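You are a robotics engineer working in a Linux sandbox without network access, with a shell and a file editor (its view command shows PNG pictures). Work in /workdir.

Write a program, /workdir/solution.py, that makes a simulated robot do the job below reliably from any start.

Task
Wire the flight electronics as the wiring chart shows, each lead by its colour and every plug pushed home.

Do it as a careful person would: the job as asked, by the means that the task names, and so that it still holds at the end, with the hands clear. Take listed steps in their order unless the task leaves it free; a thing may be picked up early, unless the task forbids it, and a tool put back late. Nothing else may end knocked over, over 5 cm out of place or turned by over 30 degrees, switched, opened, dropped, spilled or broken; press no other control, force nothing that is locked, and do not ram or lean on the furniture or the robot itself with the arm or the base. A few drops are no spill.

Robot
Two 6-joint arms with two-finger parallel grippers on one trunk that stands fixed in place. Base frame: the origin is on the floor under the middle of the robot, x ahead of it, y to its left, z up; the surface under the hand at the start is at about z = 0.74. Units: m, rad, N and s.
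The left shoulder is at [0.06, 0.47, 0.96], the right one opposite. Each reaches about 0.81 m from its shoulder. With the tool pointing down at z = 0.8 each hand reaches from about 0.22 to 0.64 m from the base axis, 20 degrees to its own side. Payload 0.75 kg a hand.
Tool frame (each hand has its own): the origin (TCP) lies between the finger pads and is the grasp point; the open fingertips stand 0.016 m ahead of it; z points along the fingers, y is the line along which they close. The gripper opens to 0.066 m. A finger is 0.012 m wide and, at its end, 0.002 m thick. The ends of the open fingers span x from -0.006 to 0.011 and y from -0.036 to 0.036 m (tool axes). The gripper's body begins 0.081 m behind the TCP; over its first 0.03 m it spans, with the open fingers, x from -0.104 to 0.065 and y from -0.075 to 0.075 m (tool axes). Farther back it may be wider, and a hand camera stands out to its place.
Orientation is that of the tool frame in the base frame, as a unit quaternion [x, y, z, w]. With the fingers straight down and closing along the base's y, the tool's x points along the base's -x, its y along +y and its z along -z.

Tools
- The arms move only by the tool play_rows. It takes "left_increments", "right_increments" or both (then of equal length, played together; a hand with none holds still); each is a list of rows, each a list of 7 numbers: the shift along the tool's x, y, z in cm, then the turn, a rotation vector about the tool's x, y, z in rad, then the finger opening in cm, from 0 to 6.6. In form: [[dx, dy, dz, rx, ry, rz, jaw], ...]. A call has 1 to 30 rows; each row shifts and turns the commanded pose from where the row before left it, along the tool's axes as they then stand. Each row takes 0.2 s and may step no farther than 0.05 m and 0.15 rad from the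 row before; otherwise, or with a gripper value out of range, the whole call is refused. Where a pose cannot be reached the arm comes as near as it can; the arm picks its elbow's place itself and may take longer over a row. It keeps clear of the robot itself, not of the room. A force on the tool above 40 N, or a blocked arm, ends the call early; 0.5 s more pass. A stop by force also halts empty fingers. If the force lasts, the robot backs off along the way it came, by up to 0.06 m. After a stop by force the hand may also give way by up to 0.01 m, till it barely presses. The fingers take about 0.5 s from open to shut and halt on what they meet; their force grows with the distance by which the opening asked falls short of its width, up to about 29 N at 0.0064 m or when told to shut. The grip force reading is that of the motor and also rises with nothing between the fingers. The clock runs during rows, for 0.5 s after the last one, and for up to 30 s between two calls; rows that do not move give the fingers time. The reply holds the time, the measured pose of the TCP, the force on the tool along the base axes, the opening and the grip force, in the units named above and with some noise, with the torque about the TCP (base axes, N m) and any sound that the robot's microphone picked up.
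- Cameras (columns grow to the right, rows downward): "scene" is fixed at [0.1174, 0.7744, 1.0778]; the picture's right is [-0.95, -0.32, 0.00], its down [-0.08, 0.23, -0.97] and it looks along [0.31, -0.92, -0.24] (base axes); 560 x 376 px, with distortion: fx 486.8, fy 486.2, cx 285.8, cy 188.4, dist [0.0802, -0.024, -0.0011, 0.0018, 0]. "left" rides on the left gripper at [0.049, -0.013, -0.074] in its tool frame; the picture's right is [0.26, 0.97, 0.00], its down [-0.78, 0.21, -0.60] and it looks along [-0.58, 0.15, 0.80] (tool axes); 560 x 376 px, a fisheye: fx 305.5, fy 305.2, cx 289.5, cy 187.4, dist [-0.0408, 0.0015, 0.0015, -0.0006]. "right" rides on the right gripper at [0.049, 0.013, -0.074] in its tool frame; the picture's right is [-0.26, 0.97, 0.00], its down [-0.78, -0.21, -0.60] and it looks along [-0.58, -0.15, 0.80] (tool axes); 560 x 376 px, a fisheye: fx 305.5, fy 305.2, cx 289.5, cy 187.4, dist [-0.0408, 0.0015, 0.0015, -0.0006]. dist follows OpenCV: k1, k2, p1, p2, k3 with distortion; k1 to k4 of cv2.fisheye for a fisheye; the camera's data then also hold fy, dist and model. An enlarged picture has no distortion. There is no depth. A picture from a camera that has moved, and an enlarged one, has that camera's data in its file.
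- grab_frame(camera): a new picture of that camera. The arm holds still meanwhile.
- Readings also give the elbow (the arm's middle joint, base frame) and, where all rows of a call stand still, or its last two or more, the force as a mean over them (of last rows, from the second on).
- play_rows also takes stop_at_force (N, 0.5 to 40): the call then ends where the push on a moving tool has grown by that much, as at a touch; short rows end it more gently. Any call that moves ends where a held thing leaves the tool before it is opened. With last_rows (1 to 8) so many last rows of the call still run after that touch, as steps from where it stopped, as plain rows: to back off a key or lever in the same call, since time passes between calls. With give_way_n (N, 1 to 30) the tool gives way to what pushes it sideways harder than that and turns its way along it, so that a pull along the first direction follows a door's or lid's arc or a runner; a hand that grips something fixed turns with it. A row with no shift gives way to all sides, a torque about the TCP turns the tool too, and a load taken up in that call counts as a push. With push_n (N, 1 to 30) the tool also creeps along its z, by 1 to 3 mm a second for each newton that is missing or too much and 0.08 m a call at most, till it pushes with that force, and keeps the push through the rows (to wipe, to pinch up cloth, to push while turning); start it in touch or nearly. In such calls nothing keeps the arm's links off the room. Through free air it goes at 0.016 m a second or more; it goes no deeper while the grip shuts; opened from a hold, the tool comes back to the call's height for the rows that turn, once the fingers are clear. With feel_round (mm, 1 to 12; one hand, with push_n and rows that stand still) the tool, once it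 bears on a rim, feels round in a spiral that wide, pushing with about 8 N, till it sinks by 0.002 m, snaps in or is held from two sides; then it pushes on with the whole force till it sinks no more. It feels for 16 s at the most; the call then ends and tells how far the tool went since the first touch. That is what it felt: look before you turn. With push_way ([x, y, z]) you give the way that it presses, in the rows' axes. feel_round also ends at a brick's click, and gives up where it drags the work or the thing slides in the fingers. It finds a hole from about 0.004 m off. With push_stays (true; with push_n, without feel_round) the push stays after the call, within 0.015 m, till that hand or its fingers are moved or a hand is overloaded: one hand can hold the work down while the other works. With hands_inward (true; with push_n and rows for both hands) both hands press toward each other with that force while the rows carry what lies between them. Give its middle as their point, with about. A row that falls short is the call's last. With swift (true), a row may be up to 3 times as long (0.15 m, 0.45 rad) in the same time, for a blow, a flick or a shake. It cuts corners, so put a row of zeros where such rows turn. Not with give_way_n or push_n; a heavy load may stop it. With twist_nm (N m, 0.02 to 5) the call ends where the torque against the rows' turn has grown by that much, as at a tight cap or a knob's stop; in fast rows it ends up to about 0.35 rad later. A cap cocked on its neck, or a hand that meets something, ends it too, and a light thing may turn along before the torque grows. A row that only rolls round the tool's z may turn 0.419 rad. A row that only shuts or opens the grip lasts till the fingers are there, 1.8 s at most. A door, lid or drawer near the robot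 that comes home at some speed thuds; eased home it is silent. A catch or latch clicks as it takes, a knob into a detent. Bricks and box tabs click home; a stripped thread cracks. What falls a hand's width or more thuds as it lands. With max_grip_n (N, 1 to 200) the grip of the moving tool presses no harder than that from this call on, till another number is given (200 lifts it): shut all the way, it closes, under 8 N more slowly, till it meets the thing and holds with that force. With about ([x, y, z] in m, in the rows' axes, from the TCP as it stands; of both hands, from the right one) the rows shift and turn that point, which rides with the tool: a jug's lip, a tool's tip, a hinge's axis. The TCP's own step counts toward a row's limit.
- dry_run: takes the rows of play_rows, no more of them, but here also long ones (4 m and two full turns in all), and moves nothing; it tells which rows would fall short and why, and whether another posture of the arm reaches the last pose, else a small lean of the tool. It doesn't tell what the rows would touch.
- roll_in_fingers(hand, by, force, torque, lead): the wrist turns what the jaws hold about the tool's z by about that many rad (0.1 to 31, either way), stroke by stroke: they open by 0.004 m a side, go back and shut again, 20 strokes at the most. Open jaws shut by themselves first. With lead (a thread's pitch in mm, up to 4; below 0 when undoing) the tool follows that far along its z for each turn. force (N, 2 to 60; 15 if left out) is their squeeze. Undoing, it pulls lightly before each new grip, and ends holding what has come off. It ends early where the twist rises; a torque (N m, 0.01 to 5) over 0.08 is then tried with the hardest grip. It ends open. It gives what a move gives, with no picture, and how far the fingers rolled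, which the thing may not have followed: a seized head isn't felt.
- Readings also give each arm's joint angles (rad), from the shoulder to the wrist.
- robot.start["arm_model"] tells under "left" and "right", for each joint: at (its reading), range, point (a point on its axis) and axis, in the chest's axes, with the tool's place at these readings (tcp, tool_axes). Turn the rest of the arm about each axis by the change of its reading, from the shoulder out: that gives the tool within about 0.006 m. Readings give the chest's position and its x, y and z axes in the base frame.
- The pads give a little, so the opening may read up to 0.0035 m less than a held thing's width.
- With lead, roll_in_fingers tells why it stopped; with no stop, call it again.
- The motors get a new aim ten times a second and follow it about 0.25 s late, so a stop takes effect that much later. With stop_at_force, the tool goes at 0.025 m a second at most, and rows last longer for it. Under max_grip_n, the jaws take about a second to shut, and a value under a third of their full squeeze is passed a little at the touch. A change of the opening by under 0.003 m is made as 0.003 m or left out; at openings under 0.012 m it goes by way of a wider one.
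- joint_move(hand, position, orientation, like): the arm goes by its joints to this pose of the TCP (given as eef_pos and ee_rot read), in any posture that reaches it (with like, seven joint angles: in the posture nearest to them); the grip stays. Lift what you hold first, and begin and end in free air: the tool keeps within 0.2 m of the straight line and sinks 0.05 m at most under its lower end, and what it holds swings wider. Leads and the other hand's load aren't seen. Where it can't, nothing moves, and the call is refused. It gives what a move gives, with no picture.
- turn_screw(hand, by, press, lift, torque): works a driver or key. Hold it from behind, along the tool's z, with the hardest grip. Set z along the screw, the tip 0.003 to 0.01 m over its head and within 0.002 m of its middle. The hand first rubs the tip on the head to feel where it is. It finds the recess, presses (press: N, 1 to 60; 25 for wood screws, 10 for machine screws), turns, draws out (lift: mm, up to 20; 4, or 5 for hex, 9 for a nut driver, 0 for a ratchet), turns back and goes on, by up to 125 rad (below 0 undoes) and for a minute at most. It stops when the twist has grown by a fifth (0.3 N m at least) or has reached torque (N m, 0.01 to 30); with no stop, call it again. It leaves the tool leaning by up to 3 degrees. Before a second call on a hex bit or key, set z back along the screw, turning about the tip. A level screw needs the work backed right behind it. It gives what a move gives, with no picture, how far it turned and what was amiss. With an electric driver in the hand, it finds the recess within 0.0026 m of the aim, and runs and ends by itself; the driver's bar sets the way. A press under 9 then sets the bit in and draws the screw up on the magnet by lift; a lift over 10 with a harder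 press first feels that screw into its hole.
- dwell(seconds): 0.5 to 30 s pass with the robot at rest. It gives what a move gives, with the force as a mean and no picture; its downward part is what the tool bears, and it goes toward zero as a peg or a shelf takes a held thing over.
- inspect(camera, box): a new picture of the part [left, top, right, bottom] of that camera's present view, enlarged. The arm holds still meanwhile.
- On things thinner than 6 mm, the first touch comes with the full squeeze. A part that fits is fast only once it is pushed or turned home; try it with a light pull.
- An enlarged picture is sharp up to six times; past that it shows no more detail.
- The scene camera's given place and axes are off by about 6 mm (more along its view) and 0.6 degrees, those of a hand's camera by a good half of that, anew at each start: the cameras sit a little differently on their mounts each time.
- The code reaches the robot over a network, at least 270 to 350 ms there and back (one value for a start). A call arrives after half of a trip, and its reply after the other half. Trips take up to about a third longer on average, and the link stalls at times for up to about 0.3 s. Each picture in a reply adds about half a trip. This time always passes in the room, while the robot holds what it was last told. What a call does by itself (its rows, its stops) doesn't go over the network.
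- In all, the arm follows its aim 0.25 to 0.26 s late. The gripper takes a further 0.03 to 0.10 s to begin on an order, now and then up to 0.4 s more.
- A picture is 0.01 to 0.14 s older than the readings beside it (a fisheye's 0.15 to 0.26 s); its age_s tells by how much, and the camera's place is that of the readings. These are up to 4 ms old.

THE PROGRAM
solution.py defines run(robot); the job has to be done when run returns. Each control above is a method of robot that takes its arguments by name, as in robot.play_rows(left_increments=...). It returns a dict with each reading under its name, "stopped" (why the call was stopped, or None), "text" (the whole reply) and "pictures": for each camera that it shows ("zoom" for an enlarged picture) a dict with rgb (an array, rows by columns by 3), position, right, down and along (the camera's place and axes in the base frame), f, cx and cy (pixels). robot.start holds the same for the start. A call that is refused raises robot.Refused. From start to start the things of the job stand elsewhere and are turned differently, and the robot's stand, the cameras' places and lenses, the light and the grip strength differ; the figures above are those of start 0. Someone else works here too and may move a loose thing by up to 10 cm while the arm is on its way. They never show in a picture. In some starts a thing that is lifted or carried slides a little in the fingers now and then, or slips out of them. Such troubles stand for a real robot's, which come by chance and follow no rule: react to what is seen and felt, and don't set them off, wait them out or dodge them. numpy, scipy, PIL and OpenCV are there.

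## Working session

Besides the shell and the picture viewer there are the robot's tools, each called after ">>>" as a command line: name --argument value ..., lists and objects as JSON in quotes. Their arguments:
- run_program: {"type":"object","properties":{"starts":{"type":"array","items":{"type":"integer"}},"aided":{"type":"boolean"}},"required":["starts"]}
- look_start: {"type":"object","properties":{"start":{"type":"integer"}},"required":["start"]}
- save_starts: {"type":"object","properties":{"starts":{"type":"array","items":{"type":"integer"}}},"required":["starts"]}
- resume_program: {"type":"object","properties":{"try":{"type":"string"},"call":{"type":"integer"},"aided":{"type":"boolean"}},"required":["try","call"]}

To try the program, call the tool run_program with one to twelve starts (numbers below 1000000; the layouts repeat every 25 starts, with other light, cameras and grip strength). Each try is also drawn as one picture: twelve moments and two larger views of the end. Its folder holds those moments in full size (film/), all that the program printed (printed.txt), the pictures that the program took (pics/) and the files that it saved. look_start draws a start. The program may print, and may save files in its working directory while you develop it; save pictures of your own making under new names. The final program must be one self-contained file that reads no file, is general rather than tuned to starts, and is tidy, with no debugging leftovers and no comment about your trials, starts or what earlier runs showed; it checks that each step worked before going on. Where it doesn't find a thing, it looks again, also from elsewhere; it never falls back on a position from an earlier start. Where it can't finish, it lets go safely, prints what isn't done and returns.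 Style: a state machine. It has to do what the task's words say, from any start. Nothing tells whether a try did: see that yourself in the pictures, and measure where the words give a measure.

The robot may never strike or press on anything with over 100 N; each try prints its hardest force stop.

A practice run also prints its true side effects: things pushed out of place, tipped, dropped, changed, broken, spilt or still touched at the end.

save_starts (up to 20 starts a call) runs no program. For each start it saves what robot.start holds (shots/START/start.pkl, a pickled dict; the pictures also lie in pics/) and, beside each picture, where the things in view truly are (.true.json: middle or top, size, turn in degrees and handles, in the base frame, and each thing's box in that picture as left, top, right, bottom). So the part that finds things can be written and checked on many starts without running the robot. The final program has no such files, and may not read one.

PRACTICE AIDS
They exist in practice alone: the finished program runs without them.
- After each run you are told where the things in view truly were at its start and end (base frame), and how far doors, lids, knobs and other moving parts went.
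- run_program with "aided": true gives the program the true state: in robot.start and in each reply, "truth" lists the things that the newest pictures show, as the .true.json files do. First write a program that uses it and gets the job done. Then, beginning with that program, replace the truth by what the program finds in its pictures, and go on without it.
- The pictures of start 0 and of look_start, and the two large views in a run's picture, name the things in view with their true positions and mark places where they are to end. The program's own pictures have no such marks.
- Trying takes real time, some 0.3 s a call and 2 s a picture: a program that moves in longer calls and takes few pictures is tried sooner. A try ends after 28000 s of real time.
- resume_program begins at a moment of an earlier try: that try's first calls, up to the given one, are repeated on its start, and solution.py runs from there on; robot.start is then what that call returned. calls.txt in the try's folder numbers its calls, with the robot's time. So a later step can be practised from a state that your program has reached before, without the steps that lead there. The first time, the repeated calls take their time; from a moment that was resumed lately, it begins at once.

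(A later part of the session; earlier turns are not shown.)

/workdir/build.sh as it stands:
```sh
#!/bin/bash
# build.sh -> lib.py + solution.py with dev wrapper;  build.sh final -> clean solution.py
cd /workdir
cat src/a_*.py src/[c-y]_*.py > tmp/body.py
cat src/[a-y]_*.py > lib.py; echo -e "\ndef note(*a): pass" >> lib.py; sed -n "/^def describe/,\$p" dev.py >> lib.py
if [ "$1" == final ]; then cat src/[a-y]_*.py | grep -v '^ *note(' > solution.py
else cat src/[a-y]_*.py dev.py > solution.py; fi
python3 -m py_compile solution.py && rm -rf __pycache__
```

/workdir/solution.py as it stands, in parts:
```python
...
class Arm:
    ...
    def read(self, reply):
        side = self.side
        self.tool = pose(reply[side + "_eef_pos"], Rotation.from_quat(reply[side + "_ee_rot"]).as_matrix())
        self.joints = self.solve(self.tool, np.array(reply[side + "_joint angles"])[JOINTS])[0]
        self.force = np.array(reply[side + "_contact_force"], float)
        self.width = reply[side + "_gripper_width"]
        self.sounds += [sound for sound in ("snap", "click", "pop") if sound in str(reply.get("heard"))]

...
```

>>> run_program --starts '[150,153,154,156,159,161,163,165]'

```text
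start 150: the program ran to its end; ended at 886 s after 521 calls; force stops 0; side effects: none; picture: runs/034_start150/film.png
truly, at the start (base frame, m): green lead middle [0.327, 0.09, 0.742]; green plug middle [0.448, 0.123, 0.745], turned -87.0 degrees; green plug middle [0.451, 0.067, 0.745], turned -87.0 degrees; blue lead middle [0.343, 0.218, 0.742]; blue plug middle [0.452, 0.275, 0.745], turned -75.0 degrees; blue plug middle [0.466, 0.221, 0.745], turned -75.0 degrees; red lead middle [0.303, -0.199, 0.742]; red plug middle [0.419, -0.157, 0.746], turned -83.0 degrees; red plug middle [0.426, -0.213, 0.746], turned -83.0 degrees; yellow lead middle [0.306, -0.08, 0.742]; yellow plug middle [0.414, -0.016, 0.746], turned -72.0 degrees; yellow plug middle [0.431, -0.069, 0.746], turned -72.0 degrees; orange lead middle [0.288, -0.428, 0.742]; orange plug middle [0.401, -0.378, 0.746], turned -79.0 degrees; orange plug middle [0.412, -0.432, 0.746], turned -79.0 degrees; white lead middle [0.325, -0.344, 0.742]
truly, at the end (base frame, m): green lead middle [0.382, 0.129, 0.755]; green plug middle [0.498, 0.22, 0.772], turned -90.0 degrees; green plug middle [0.498, 0.048, 0.772], turned -90.0 degrees; blue lead middle [0.378, 0.07, 0.756]; blue plug middle [0.495, 0.13, 0.772], turned -90.0 degrees; blue plug middle [0.495, 0.006, 0.772], turned -90.0 degrees; red lead middle [0.379, -0.105, 0.755]; red plug middle [0.496, -0.036, 0.773], turned -90.0 degrees; red plug middle [0.496, -0.153, 0.773], turned -90.0 degrees; yellow lead middle [0.389, -0.195, 0.759]; yellow plug middle [0.497, -0.078, 0.772], turned -90.0 degrees; yellow plug middle [0.497, -0.315, 0.772], turned -90.0 degrees; orange lead middle [0.377, -0.243, 0.755];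 orange plug middle [0.495, -0.197, 0.773], turned -91.0 degrees; orange plug middle [0.495, -0.272, 0.773], turned -91.0 degrees; white lead middle [0.377, -0.41, 0.756]

start 153: the program ran to its end; ended at 1161 s after 625 calls; force stops 0; side effects: none; picture: runs/034_start153/film.png
truly, at the start (base frame, m): green lead middle [0.353, 0.119, 0.743]; green plug middle [0.478, 0.116, 0.746], turned -101.0 degrees; green plug middle [0.465, 0.061, 0.745], turned -105.0 degrees; blue lead middle [0.399, 0.149, 0.742]; blue plug middle [0.49, 0.232, 0.745], turned -62.0 degrees; blue plug middle [0.518, 0.183, 0.745], turned -61.0 degrees; red lead middle [0.311, -0.122, 0.742]; red plug middle [0.434, -0.129, 0.746], turned -106.0 degrees; red plug middle [0.419, -0.182, 0.746], turned -106.0 degrees; yellow lead middle [0.358, -0.019, 0.742]; yellow plug middle [0.48, 0.007, 0.746], turned -91.0 degrees; yellow plug middle [0.48, -0.049, 0.746], turned -91.0 degrees; orange lead middle [0.363, -0.467, 0.742]; orange plug middle [0.451, -0.38, 0.746], turned -58.0 degrees; orange plug middle [0.481, -0.428, 0.746], turned -58.0 degrees; white lead middle [0.339, -0.235, 0.742]
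truly, at the end (base frame, m): green lead middle [0.431, 0.132, 0.756]; green plug middle [0.548, 0.22, 0.772], turned -91.0 degrees; green plug middle [0.548, 0.048, 0.772], turned -90.0 degrees; blue lead middle [0.43, 0.084, 0.755]; blue plug middle [0.545, 0.13, 0.772], turned -90.0 degrees; blue plug middle [0.545, 0.006, 0.772], turned -90.0 degrees; red lead middle [0.429, -0.106, 0.754]; red plug middle [0.546, -0.036, 0.772], turned -89.0 degrees; red plug middle [0.545, -0.153, 0.772], turned -90.0 degrees; yellow lead middle [0.439, -0.195, 0.757]; yellow plug middle [0.547, -0.079, 0.772], turned -90.0 degrees; orange lead middle [0.427, -0.235, 0.755]; orange plug middle [0.545, -0.197, 0.773], turned -90.0 degrees; orange plug middle [0.545, -0.272, 0.773], turned -91.0 degrees; white lead middle [0.435, -0.408, 0.756]; white plug middle [0.545, -0.445, 0.772], turned -90.0 degrees

start 154: the program ran to its end; ended at 1040 s after 603 calls; force stops 0; side effects: none; picture: runs/034_start154/film.png
truly, at the start (base frame, m): green lead middle [0.342, 0.098, 0.742]; green plug middle [0.467, 0.105, 0.745], turned -99.0 degrees; green plug middle [0.458, 0.05, 0.745], turned -99.0 degrees; blue lead middle [0.357, 0.235, 0.742]; blue plug middle [0.48, 0.234, 0.745], turned -104.0 degrees; blue plug middle [0.467, 0.18, 0.745], turned -104.0 degrees; red lead middle [0.349, -0.158, 0.742]; red plug middle [0.471, -0.174, 0.746], turned -110.0 degrees; red plug middle [0.452, -0.226, 0.746], turned -110.0 degrees; yellow lead middle [0.373, -0.057, 0.742]; yellow plug middle [0.485, 0.0, 0.746], turned -76.0 degrees; yellow plug middle [0.499, -0.054, 0.746], turned -76.0 degrees; orange lead middle [0.349, -0.443, 0.742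]; orange plug middle [0.472, -0.435, 0.746], turned -99.0 degrees; orange plug middle [0.463, -0.49, 0.746], turned -99.0 degrees; white lead middle [0.37, -0.322, 0.742]
truly, at the end (base frame, m): green lead middle [0.434, 0.119, 0.753]; green plug middle [0.548, 0.22, 0.772], turned -90.0 degrees; green plug middle [0.548, 0.048, 0.772], turned -90.0 degrees; blue lead middle [0.431, 0.087, 0.756]; blue plug middle [0.545, 0.13, 0.772], turned -90.0 degrees; blue plug middle [0.545, 0.006, 0.772], turned -90.0 degrees; red lead middle [0.428, -0.105, 0.755]; red plug middle [0.546, -0.036, 0.772], turned -89.0 degrees; red plug middle [0.545, -0.153, 0.773], turned -90.0 degrees; yellow lead middle [0.439, -0.195, 0.758]; yellow plug middle [0.547, -0.078, 0.772], turned -90.0 degrees; yellow plug middle [0.547, -0.315, 0.772], turned -90.0 degrees; orange lead middle [0.427, -0.226, 0.754]; white lead middle [0.427, -0.41, 0.757]; white plug middle [0.545, -0.358, 0.773], turned -90.0 degrees; white plug middle [0.545, -0.445, 0.772], turned -90.0 degrees

start 156: the program ran to its end; ended at 913 s after 533 calls; force stops 0; side effects: none; picture: runs/034_start156/film.png
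truly, at the start (base frame, m): green lead middle [0.34, 0.042, 0.742]; green plug middle [0.442, 0.114, 0.745], turned -64.0 degrees; green plug middle [0.464, 0.065, 0.745], turned -75.0 degrees; blue lead middle [0.4, 0.261, 0.742]; blue plug middle [0.524, 0.262, 0.745], turned -103.0 degrees; blue plug middle [0.511, 0.207, 0.745], turned -103.0 degrees; red lead middle [0.329, -0.152, 0.742]; red plug middle [0.452, -0.17, 0.746], turned -112.0 degrees; red plug middle [0.431, -0.222, 0.746], turned -112.0 degrees; yellow lead middle [0.358, -0.048, 0.742]; yellow plug middle [0.476, -0.007, 0.746], turned -82.0 degrees; yellow plug middle [0.482, -0.061, 0.746], turned -91.0 degrees; orange lead middle [0.276, -0.471, 0.742]; orange plug middle [0.363, -0.383, 0.746], turned -57.0 degrees; orange plug middle [0.393, -0.43, 0.746], turned -58.0 degrees; white lead middle [0.357, -0.359, 0.742]
truly, at the end (base frame, m): green lead middle [0.433, 0.119, 0.757]; green plug middle [0.548, 0.22, 0.772], turned -90.0 degrees; green plug middle [0.548, 0.048, 0.772], turned -90.0 degrees; blue lead middle [0.431, 0.085, 0.755]; blue plug middle [0.546, 0.13, 0.772], turned -90.0 degrees; blue plug middle [0.546, 0.006, 0.772], turned -90.0 degrees; red lead middle [0.428, -0.105, 0.756]; red plug middle [0.546, -0.036, 0.772], turned -89.0 degrees; red plug middle [0.545, -0.153, 0.773], turned -89.0 degrees; yellow lead middle [0.439, -0.196, 0.759]; yellow plug middle [0.547, -0.078, 0.772], turned -90.0 degrees; yellow plug middle [0.547, -0.315, 0.773], turned -90.0 degrees; orange lead middle [0.427, -0.226, 0.755]; orange plug middle [0.545, -0.197, 0.773], turned -90.0 degrees; orange plug middle [0.546, -0.272, 0.772], turned -91.0 degrees; white lead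 middle [0.427, -0.409, 0.756]

start 159: the program ran to its end; ended at 954 s after 550 calls; force stops 0; side effects: none; picture: runs/034_start159/film.png
truly, at the start (base frame, m): green lead middle [0.367, 0.124, 0.742]; green plug middle [0.492, 0.113, 0.745], turned -105.0 degrees; green plug middle [0.475, 0.06, 0.745], turned -108.0 degrees; blue lead middle [0.322, 0.179, 0.744]; blue plug middle [0.428, 0.242, 0.745], turned -71.0 degrees; blue plug middle [0.445, 0.188, 0.745], turned -74.0 degrees; red lead middle [0.31, -0.116, 0.742]; red plug middle [0.43, -0.145, 0.746], turned -116.0 degrees; red plug middle [0.405, -0.195, 0.746], turned -116.0 degrees; yellow lead middle [0.317, -0.019, 0.742]; yellow plug middle [0.442, -0.002, 0.746], turned -95.0 degrees; yellow plug middle [0.437, -0.058, 0.746], turned -95.0 degrees; orange lead middle [0.338, -0.452, 0.742]; orange plug middle [0.44, -0.383, 0.746], turned -69.0 degrees; orange plug middle [0.46, -0.435, 0.746], turned -69.0 degrees; white lead middle [0.389, -0.342, 0.742]
truly, at the end (base frame, m): green lead middle [0.433, 0.119, 0.756]; green plug middle [0.548, 0.22, 0.772], turned -90.0 degrees; green plug middle [0.548, 0.048, 0.772], turned -90.0 degrees; blue lead middle [0.431, 0.085, 0.756]; blue plug middle [0.545, 0.131, 0.772], turned -91.0 degrees; blue plug middle [0.546, 0.006, 0.772], turned -90.0 degrees; red lead middle [0.429, -0.104, 0.754]; red plug middle [0.546, -0.036, 0.772], turned -90.0 degrees; red plug middle [0.546, -0.153, 0.772], turned -89.0 degrees; yellow lead middle [0.44, -0.196, 0.757]; yellow plug middle [0.547, -0.078, 0.772], turned -90.0 degrees; yellow plug middle [0.547, -0.315, 0.772], turned -90.0 degrees; orange lead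 middle [0.443, -0.28, 0.755]; orange plug middle [0.545, -0.197, 0.772], turned -89.0 degrees; white lead middle [0.428, -0.395, 0.755]; white plug middle [0.545, -0.445, 0.772], turned -90.0 degrees

start 161: the program ran to its end; ended at 975 s after 570 calls; force stops 0; side effects: none; picture: runs/034_start161/film.png
truly, at the start (base frame, m): green lead middle [0.381, 0.078, 0.742]; green plug middle [0.512, 0.074, 0.745], turned -100.0 degrees; green plug middle [0.488, 0.027, 0.745], turned -107.0 degrees; blue lead middle [0.391, 0.287, 0.742]; blue plug middle [0.511, 0.259, 0.745], turned -117.0 degrees; blue plug middle [0.486, 0.208, 0.745], turned -117.0 degrees; red lead middle [0.306, -0.173, 0.742]; red plug middle [0.429, -0.158, 0.746], turned -96.0 degrees; red plug middle [0.423, -0.214, 0.746], turned -96.0 degrees; yellow lead middle [0.378, -0.009, 0.742]; yellow plug middle [0.499, -0.028, 0.746], turned -106.0 degrees; yellow plug middle [0.483, -0.082, 0.746], turned -115.0 degrees; orange lead middle [0.324, -0.423, 0.742]; orange plug middle [0.445, -0.397, 0.746], turned -91.0 degrees; orange plug middle [0.444, -0.453, 0.746], turned -91.0 degrees; white lead middle [0.286, -0.301, 0.742]
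truly, at the end (base frame, m): green lead middle [0.433, 0.119, 0.757]; green plug middle [0.548, 0.22, 0.772], turned -90.0 degrees; green plug middle [0.548, 0.048, 0.772], turned -90.0 degrees; blue lead middle [0.43, 0.086, 0.755]; blue plug middle [0.545, 0.13, 0.772], turned -90.0 degrees; blue plug middle [0.545, 0.006, 0.772], turned -90.0 degrees; red lead middle [0.429, -0.104, 0.755]; red plug middle [0.546, -0.036, 0.772], turned -90.0 degrees; red plug middle [0.546, -0.153, 0.772], turned -90.0 degrees; yellow lead middle [0.439, -0.196, 0.757]; yellow plug middle [0.547, -0.078, 0.772], turned -90.0 degrees; yellow plug middle [0.547, -0.315, 0.772], turned -90.0 degrees; orange lead middle [0.427, -0.227, 0.755]; orange plug middle [0.545, -0.197, 0.773], turned -89.0 degrees; orange plug middle [0.546, -0.272, 0.773], turned -90.0 degrees; white lead middle [0.435, -0.408, 0.756]

start 163: the program ran to its end; ended at 936 s after 573 calls; force stops 0; side effects: none; picture: runs/034_start163/film.png
truly, at the start (base frame, m): green lead middle [0.388, 0.122, 0.742]; green plug middle [0.513, 0.116, 0.745], turned -106.0 degrees; green plug middle [0.499, 0.062, 0.745], turned -106.0 degrees; blue lead middle [0.359, 0.237, 0.742]; blue plug middle [0.481, 0.256, 0.745], turned -94.0 degrees; blue plug middle [0.476, 0.2, 0.745], turned -94.0 degrees; red lead middle [0.365, -0.164, 0.742]; red plug middle [0.487, -0.146, 0.746], turned -95.0 degrees; red plug middle [0.482, -0.201, 0.746], turned -95.0 degrees; yellow lead middle [0.34, -0.024, 0.742]; yellow plug middle [0.463, -0.05, 0.746], turned -115.0 degrees; yellow plug middle [0.439, -0.101, 0.746], turned -115.0 degrees; orange lead middle [0.348, -0.393, 0.742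]; orange plug middle [0.466, -0.429, 0.746], turned -120.0 degrees; orange plug middle [0.438, -0.477, 0.746], turned -120.0 degrees; white lead middle [0.271, -0.236, 0.742]
truly, at the end (base frame, m): green lead middle [0.432, 0.128, 0.755]; green plug middle [0.548, 0.22, 0.772], turned -90.0 degrees; green plug middle [0.548, 0.048, 0.772], turned -90.0 degrees; blue lead middle [0.428, 0.069, 0.755]; blue plug middle [0.545, 0.13, 0.772], turned -89.0 degrees; red lead middle [0.428, -0.102, 0.756]; yellow lead middle [0.439, -0.195, 0.758]; yellow plug middle [0.547, -0.078, 0.772], turned -90.0 degrees; yellow plug middle [0.547, -0.315, 0.772], turned -91.0 degrees; orange lead middle [0.427, -0.226, 0.755]; orange plug middle [0.545, -0.197, 0.773], turned -90.0 degrees; orange plug middle [0.545, -0.272, 0.773], turned -90.0 degrees; white lead middle [0.427, -0.409, 0.756]; white plug middle [0.545, -0.358, 0.773], turned -90.0 degrees; white plug middle [0.545, -0.445, 0.772], turned -91.0 degrees; steel probe middle [0.608, 0.573, 0.786], turned -90.0 degrees

start 165: the program ran to its end; ended at 1015 s after 574 calls; force stops 0; side effects: none; picture: runs/034_start165/film.png
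truly, at the start (base frame, m): green lead middle [0.383, 0.021, 0.742]; green plug middle [0.509, 0.017, 0.745], turned -105.0 degrees; green plug middle [0.494, -0.037, 0.745], turned -105.0 degrees; blue lead middle [0.344, 0.147, 0.742]; blue plug middle [0.465, 0.171, 0.745], turned -92.0 degrees; blue plug middle [0.463, 0.115, 0.745], turned -92.0 degrees; red lead middle [0.371, -0.289, 0.742]; red plug middle [0.453, -0.197, 0.746], turned -55.0 degrees; red plug middle [0.485, -0.242, 0.746], turned -55.0 degrees; yellow lead middle [0.337, -0.084, 0.742]; yellow plug middle [0.462, -0.09, 0.746], turned -106.0 degrees; yellow plug middle [0.447, -0.144, 0.746], turned -106.0 degrees; orange lead middle [0.399, -0.536, 0.742]; orange plug middle [0.515, -0.493, 0.746], turned -83.0 degrees; orange plug middle [0.522, -0.548, 0.746], turned -83.0 degrees; white lead middle [0.349, -0.406, 0.742]
truly, at the end (base frame, m): green lead middle [0.431, 0.081, 0.756]; green plug middle [0.548, 0.17, 0.772], turned -90.0 degrees; green plug middle [0.548, -0.002, 0.772], turned -90.0 degrees; blue lead middle [0.43, 0.034, 0.755]; blue plug middle [0.545, -0.044, 0.772], turned -90.0 degrees; red lead middle [0.428, -0.155, 0.756]; red plug middle [0.546, -0.086, 0.772], turned -90.0 degrees; red plug middle [0.545, -0.203, 0.773], turned -90.0 degrees; yellow lead middle [0.439, -0.245, 0.758]; yellow plug middle [0.547, -0.128, 0.772], turned -90.0 degrees; yellow plug middle [0.547, -0.365, 0.772], turned -90.0 degrees; orange lead middle [0.427, -0.274, 0.756]; white lead middle [0.427, -0.443, 0.757]; white plug middle [0.545, -0.408, 0.773], turned -90.0 degrees; white plug middle [0.545, -0.495, 0.773], turned -90.0 degrees; steel probe middle [0.608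, 0.523, 0.786], turned -90.0 degrees
```

```bash
cd /workdir; ls; ls runs | tail -12; for d in runs/034_*; do echo $d; cat $d/printed.txt | tail -5; done; python3 sm.py '034_*' odd | head -80
```

```text
bake.py
bias.py
bird.py
boot.pkl
boot.py
build.sh
calib.pkl
calib.py
crop.py
dev.py
dev_clean.py
e1.py
ed.py
ex1.py
ex2.py
ex3.py
ex4.py
ex5.py
ex6.py
exlib.py
fake.py
geo.py
glyphs.py
gs.py
jl.py
kin.py
lib.py
loc67.pkl
mg.py
mkjob.py
mkwords.py
mont.py
mont2.py
pics
pk.py
plot.py
pr.sh
ps.py
rd.py
rough.py
runs
shots
showlog.py
sm.py
solution.py
src
src_019
src_020
src_023
src_025
src_026
src_029
src_033
start0
stiff.py
stiff2.py
sysid.py
t_aim.py
t_ask.py
t_bead.py
t_col.py
t_coll.py
t_comb.py
t_cord.py
t_cov.py
t_cross.py
t_desc.py
t_err.py
t_err2.py
t_err3.py
t_err4.py
t_fing.py
t_fix.py
t_fp.py
t_gap.py
t_gs.py
t_h19.py
t_hover.py
t_hv.py
t_ik.py
t_loc.py
t_loop0.py
t_loop1.py
t_loop2.py
t_plan.py
t_reach.py
t_room.py
t_row.py
t_smoke.py
t_smoke2.py
t_spot.py
t_spread.py
t_sv.py
t_tip.py
t_tipplan.py
t_tone.py
t_view.py
t_white.py
tl.py
tmp
tr.sh
viz.py
words.pkl
033_start141
033_start144
033_start147
033_start148
034_start150
034_start153
034_start154
034_start156
034_start159
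034_start161
034_start163
034_start165
runs/034_start150
runs/034_start153
runs/034_start154
runs/034_start156
runs/034_start159
runs/034_start161
runs/034_start163
runs/034_start165
##### runs/034_start150
 sea2
39 TW {}
139 orange PM 12 V: |G141 r15/18 s8.4 w10.6 MISHAP(148 MISHAP INJECTED carry 13 20)
151 orange PM 12 V: sea2
185 orange PM 12 V: |G187 r15/18 s19.4 w10.6 MISHAP(193 MISHAP INJECTED carry 7 13)
408 green FC RANGE: |G410 l20/18 s19.9 w9.4 MISHAP(416 MISHAP INJECTED carry 3 11)
419 green FC RANGE: |G421 l15/21 s19.9 w9.4 p P19:7.4 gap(5.2,9.8)
447 green FC RANGE (retake): gap(5.5,9.9) w9.6 P21:11.1 <snap> P23:13.0 gap(-0.7,9.9)
##### runs/034_start153

34 TW {}
56 red FC POWER: |G58 r30/18 s6.4 |G60 r15/37 s3.0R w5.9
72 red FC POWER: |G74 r30/18 s19.4 |G76 r15/37 s22.0R w6.2
88 red FC POWER: |G90 r30/18 s18.4 |G92 r15/37 s21.0R w6.2
103 red FC POWER: |G105 r30/18 s15.9 |G107 r15/37 s3.0R w6.1 MISHAP(114 MISHAP INJECTED lay 9 17)
117 red FC POWER: |G119 r30/18 s19.4 |G121 r15/50 s14.0R w1.9
133 red FC POWER: |G135 r30/18 s16.4 |G137 r15/37 s19.5R w6.0
148 red FC POWER: |G150 r30/18 s16.4 |G152 r15/37 s4.0R w6.0
162 red FC POWER: |G164 r30/18 s11.4 |G166 r15/37 s1.5R w6.2
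176 red FC POWER: |G178 r30/18 s11.9 |G180 r30/18 s-3.1 w10.4 p P17:6.2 <snap> P19:8.9 gap(-0.1,9.7)
234 white SC VIDEO (aside): |G236 r15/18 s15.8R w17.9 MISHAP(242 MISHAP INJECTED lay 3 19)
267 white VR VIDEO (aside): |G269 r15/9 s4.8Rc w17.9
424 yellow FC LINK: |G426 r20/18 s7.4c w15.8 MISHAP(432 MISHAP INJECTED carry 3 10)
570 green RF DATA: |G572 l15/18 s19.9 w9.5 p P17:7.8 <snap> P19:11.4 gap(-0.2,9.6) rev2 gap(PUD 0.9,9.8) rev4 gap(FCL 1.0,9.8) rev6 finish
##### runs/034_start154
 sea1
36 TW {}
47 blue PU DATA (aside): |G49 l15/18 s16.9R w15.9 MISHAP(55 MISHAP INJECTED lay 4 17)
198 red FC POWER: |G201 r30/18 s19.4 |G203 r15/37 s22.0R w6.1
215 red FC POWER: |G217 r30/18 s19.4 |G219 r15/21 s-1.6R w10.7
229 red FC POWER: |G231 r30/18 s19.4 |G233 r15/37 s22.0R w5.9
245 red FC POWER: |G247 r30/18 s19.4 |G249 r15/37 s22.0R w6.0
259 red FC POWER: |G261 r30/18 s19.4 |G263 r15/18 s-2.1R w10.7
273 red FC POWER: |G275 r30/18 s19.4 |G277 r15/37 s22.0R w6.0
289 red FC POWER: |G291 r30/18 s19.4 |G293 r15/37 s2.5R w6.0 MISHAP(302 MISHAP INJECTED lay 9 18)
305 red FC POWER: |G307 r30/18 s19.4 |G309 r15/37 s22.0R w6.1
319 red FC POWER: |G321 r30/18 s19.4 |G323 r30/18 s-3.1 w10.7 p P15:4.9 <snap> P17:8.9 gap(-0.4,9.5)
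379 white SC VIDEO (aside): |G381 r15/18 s15.8R w17.8 MISHAP(387 MISHAP INJECTED lay 3 19)
458 white SC VIDEO: |G460 r15/21 s-1.2 w17.9 p P17:4.7 <snap> P19:8.6 gap(-0.6,9.7)
544 yellow VR LINK: |G546 r15/18 s16.9 w16.0 p P23:9.3 <snap> P25:11.5 gap(-0.4,9.7) rev9 gap(PUD 0.9,9.8) rev3 finish
##### runs/034_start156
 sea1
36 TW {}
125 white VR VIDEO (aside): |G127 r15/18 s15.8R w17.8 MISHAP(133 MISHAP INJECTED lay 4 17)
136 orange PM 12 V: |G138 r15/15 s-0.6 |G140 r5/18 s-2.1R w10.6
234 white VR VIDEO: |G236 r15/50 s5.5Rc w1.4
387 green RF DATA: |G389 l15/18 s19.9 w9.6 MISHAP(395 MISHAP INJECTED carry 3 17)
398 green RF DATA: |G400 l15/18 s19.9 w9.4 MISHAP(407 MISHAP INJECTED carry 9 16)
410 green RF DATA:
412 green RF DATA: |G414 l15/9 s3.4Rc w9.7
##### runs/034_start159

34 TW {}
116 orange PM 12 V: |G118 r15/18 s2.9 w10.9 MISHAP(125 MISHAP INJECTED carry 10 21)
128 white VR VIDEO (aside): |G130 r15/18 s15.8Rc w17.9 MISHAP(137 MISHAP INJECTED lay 2 9)
140 orange PM 12 V: |G142 r15/18 s-1.1 |G144 r15/18 s-3.1Rc w10.9
337 white VR VIDEO (aside): |G339 r15/18 s15.8R w17.9 MISHAP(345 MISHAP INJECTED lay 5 19)
480 yellow VR LINK: |G482 r15/18 s16.9 w16.0 p P17:2.3- p P19:7.0 <snap> P21:10.4 gap(0.0,9.8) rev12 finish
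##### runs/034_start161

34 TW {}
56 red FC POWER: |G58 r30/18 s19.4 w10.6 MISHAP(65 MISHAP INJECTED carry 8 17)
68 red FC POWER:
70 red PM 5 V: |G72 r15/18 s17.9 w10.4 MISHAP(78 MISHAP INJECTED carry 5 15)
110 red FC POWER: |G112 r15/12 s-1.1Rc w10.6
122 red FC POWER: |G124 r30/15 s3.9c w10.6 p P17:5.2 <snap> P19:8.9 gap(0.9,9.8)
237 white SC VIDEO: |G239 r15/18 s14.8 w17.8 MISHAP(245 MISHAP INJECTED carry 7 15)
341 yellow VR LINK: |G343 r15/18 s16.9 w15.8 p P17:1.3- p P21:7.3 <snap> P23:10.6 gap(0.1,9.9)
437 green FC RANGE: |G439 l25/18 s19.9 w9.7 p P17:9.7 gap(4.0,9.8)
464 green FC RANGE (retake): gap(4.4,10.0) w9.5 P21:9.4 <snap> P23:13.4 gap(0.1,9.9)
##### runs/034_start163
 sea1
36 TW {}
135 green RF DATA: |G137 l15/18 s19.9 w9.6 MISHAP(143 MISHAP INJECTED carry 2 12)
146 green RF DATA: |G148 l15/21 s19.9 w9.6 MISHAP(156 MISHAP INJECTED align 2 10) recover
159 green RF DATA:
212 red FC POWER: |G214 r30/18 s19.4 |G216 r30/21 s-1.6 w10.6 p P19:8.9 <snap> P21:10.3 gap(0.2,9.6)
327 orange VR POWER: |G329 r15/18 s19.4 w10.8 MISHAP(335 MISHAP INJECTED carry 7 20)
338 orange VR POWER:
```

```bash
cd /workdir; cp dev_clean.py dev.py; ./build.sh final; wc -l solution.py; grep -n -i -E "note\(|debug|inject|open\(|pickle|imwrite|start [0-9]|trial|run 0" solution.py | head; python3 -c "
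import ast,sys
ast.parse(open('solution.py').read()); print('ok')"; python3 -m pyflakes solution.py 2>&1 | head; sed -n 1,120p solution.py | cut -c1-130
```

```text
2322 solution.py
ok
python3.13: No module named pyflakes
"""Wires the flight electronics: six coloured leads, each between the two sockets that the wiring chart names.

The hand cameras find the row of units by its printed port names, and the plugs by their colour and outline. Leads
that lie threaded through each other are parted first. Then each plug is taken, measured in the fingers, lined up
with its socket by sight, pushed till it snaps and looked at. At the end every socket is looked at once more.
"""

import collections
import itertools

import cv2
import numpy as np
from scipy.ndimage import gaussian_filter1d
from scipy.sparse import csr_matrix
from scipy.sparse.csgraph import dijkstra
from scipy.spatial.transform import Rotation

MM = 0.001
DEG = np.pi / 180
EX, EY, EZ = np.eye(3)


# ---------------------------------------------------------------------------------------------
# Geometry. A pose is a 4 x 4 matrix; a step is (shift, turn) in the outer frame's axes.
# ---------------------------------------------------------------------------------------------

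def turn(vector):
    return cv2.Rodrigues(np.asarray(vector, float).reshape(3))[0]


def turn_of(matrix):
    return Rotation.from_matrix(matrix).as_rotvec()


def pose(place=(0, 0, 0), axes=None):
    out = np.eye(4)
    out[:3, 3] = place
    if axes is not None:
        out[:3, :3] = axes
    return out


def inverse(frame):
    return pose(-frame[:3, :3].T @ frame[:3, 3], frame[:3, :3].T)


def apply(frame, points):
    return points @ frame[:3, :3].T + frame[:3, 3]


def stepped(frame, step):
    return pose(frame[:3, 3] + step[:3], turn(step[3:6]) @ frame[:3, :3])


def shifted(frame, shift):
    return pose(frame[:3, 3] + shift, frame[:3, :3])


def step_between(first, second):
    return np.r_[second[:3, 3] - first[:3, 3], turn_of(second[:3, :3] @ first[:3, :3].T)]


def square(matrix):
    return Rotation.from_matrix(np.array(matrix, float)).as_matrix()


def unit(vectors):
    return vectors / (np.linalg.norm(vectors, axis=-1, keepdims=True) + 1e-12)


def heading(direction):
    return np.arctan2(direction[1], direction[0])


def wrapped(angle):
    return (angle + np.pi) % (2 * np.pi) - np.pi


def spread(shift, angle):
    """Covariance of a pose that is good to about this shift and this angle."""
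    return np.diag(np.r_[np.broadcast_to(shift, 3), np.broadcast_to(angle, 3)] ** 2)


def sample(image, pixels):
    """Image values at an array of (column, row) places."""
    shape = pixels.shape[:-1]
    grid = pixels.astype(np.float32).reshape(-1, shape[-1], 2)
    return cv2.remap(image, grid, None, cv2.INTER_LINEAR).reshape(shape + image.shape[2:])


def crest(values):
    """Place (between samples) and height of the highest value in each row."""
    rows = np.arange(len(values))
    at = 1 + np.argmax(values[:, 1:-1], axis=1)
    before, top, after = values[rows, at - 1], values[rows, at], values[rows, at + 1]
    bend = np.minimum(before + after - 2 * top, -1e-9)
    is_crest = (top >= before) & (top >= after)
    return at + np.clip((before - after) / (2 * bend), -1, 1), np.where(is_crest, top, 0)


def edge_matches(grey, seen, cells, normals, size):
    """How well edges at these (row, column) cells, with normals toward the light, fit at each shift."""
    slopes = np.dstack(np.gradient(cv2.GaussianBlur(grey, (0, 0), 1.0))) * seen[..., None]
    slopes /= np.sqrt((slopes ** 2).sum(axis=2, keepdims=True) + 0.12 ** 2)
    model = np.zeros((*size, 2), np.float32)
    np.add.at(model, tuple(np.round(cells).astype(int).T), normals / np.linalg.norm(normals, axis=1).sum())
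    return cv2.matchTemplate(slopes.astype(np.float32), model, cv2.TM_CCORR)


def highest(scores):
    return np.array(np.unravel_index(np.argmax(scores), scores.shape))


class Picture:
    """A hand camera's picture, plain or enlarged.

    `read` is the camera's pose as the arm reads it; `camera` is its best known pose at the bench, and `doubt`
    the covariance of that.
    """
```

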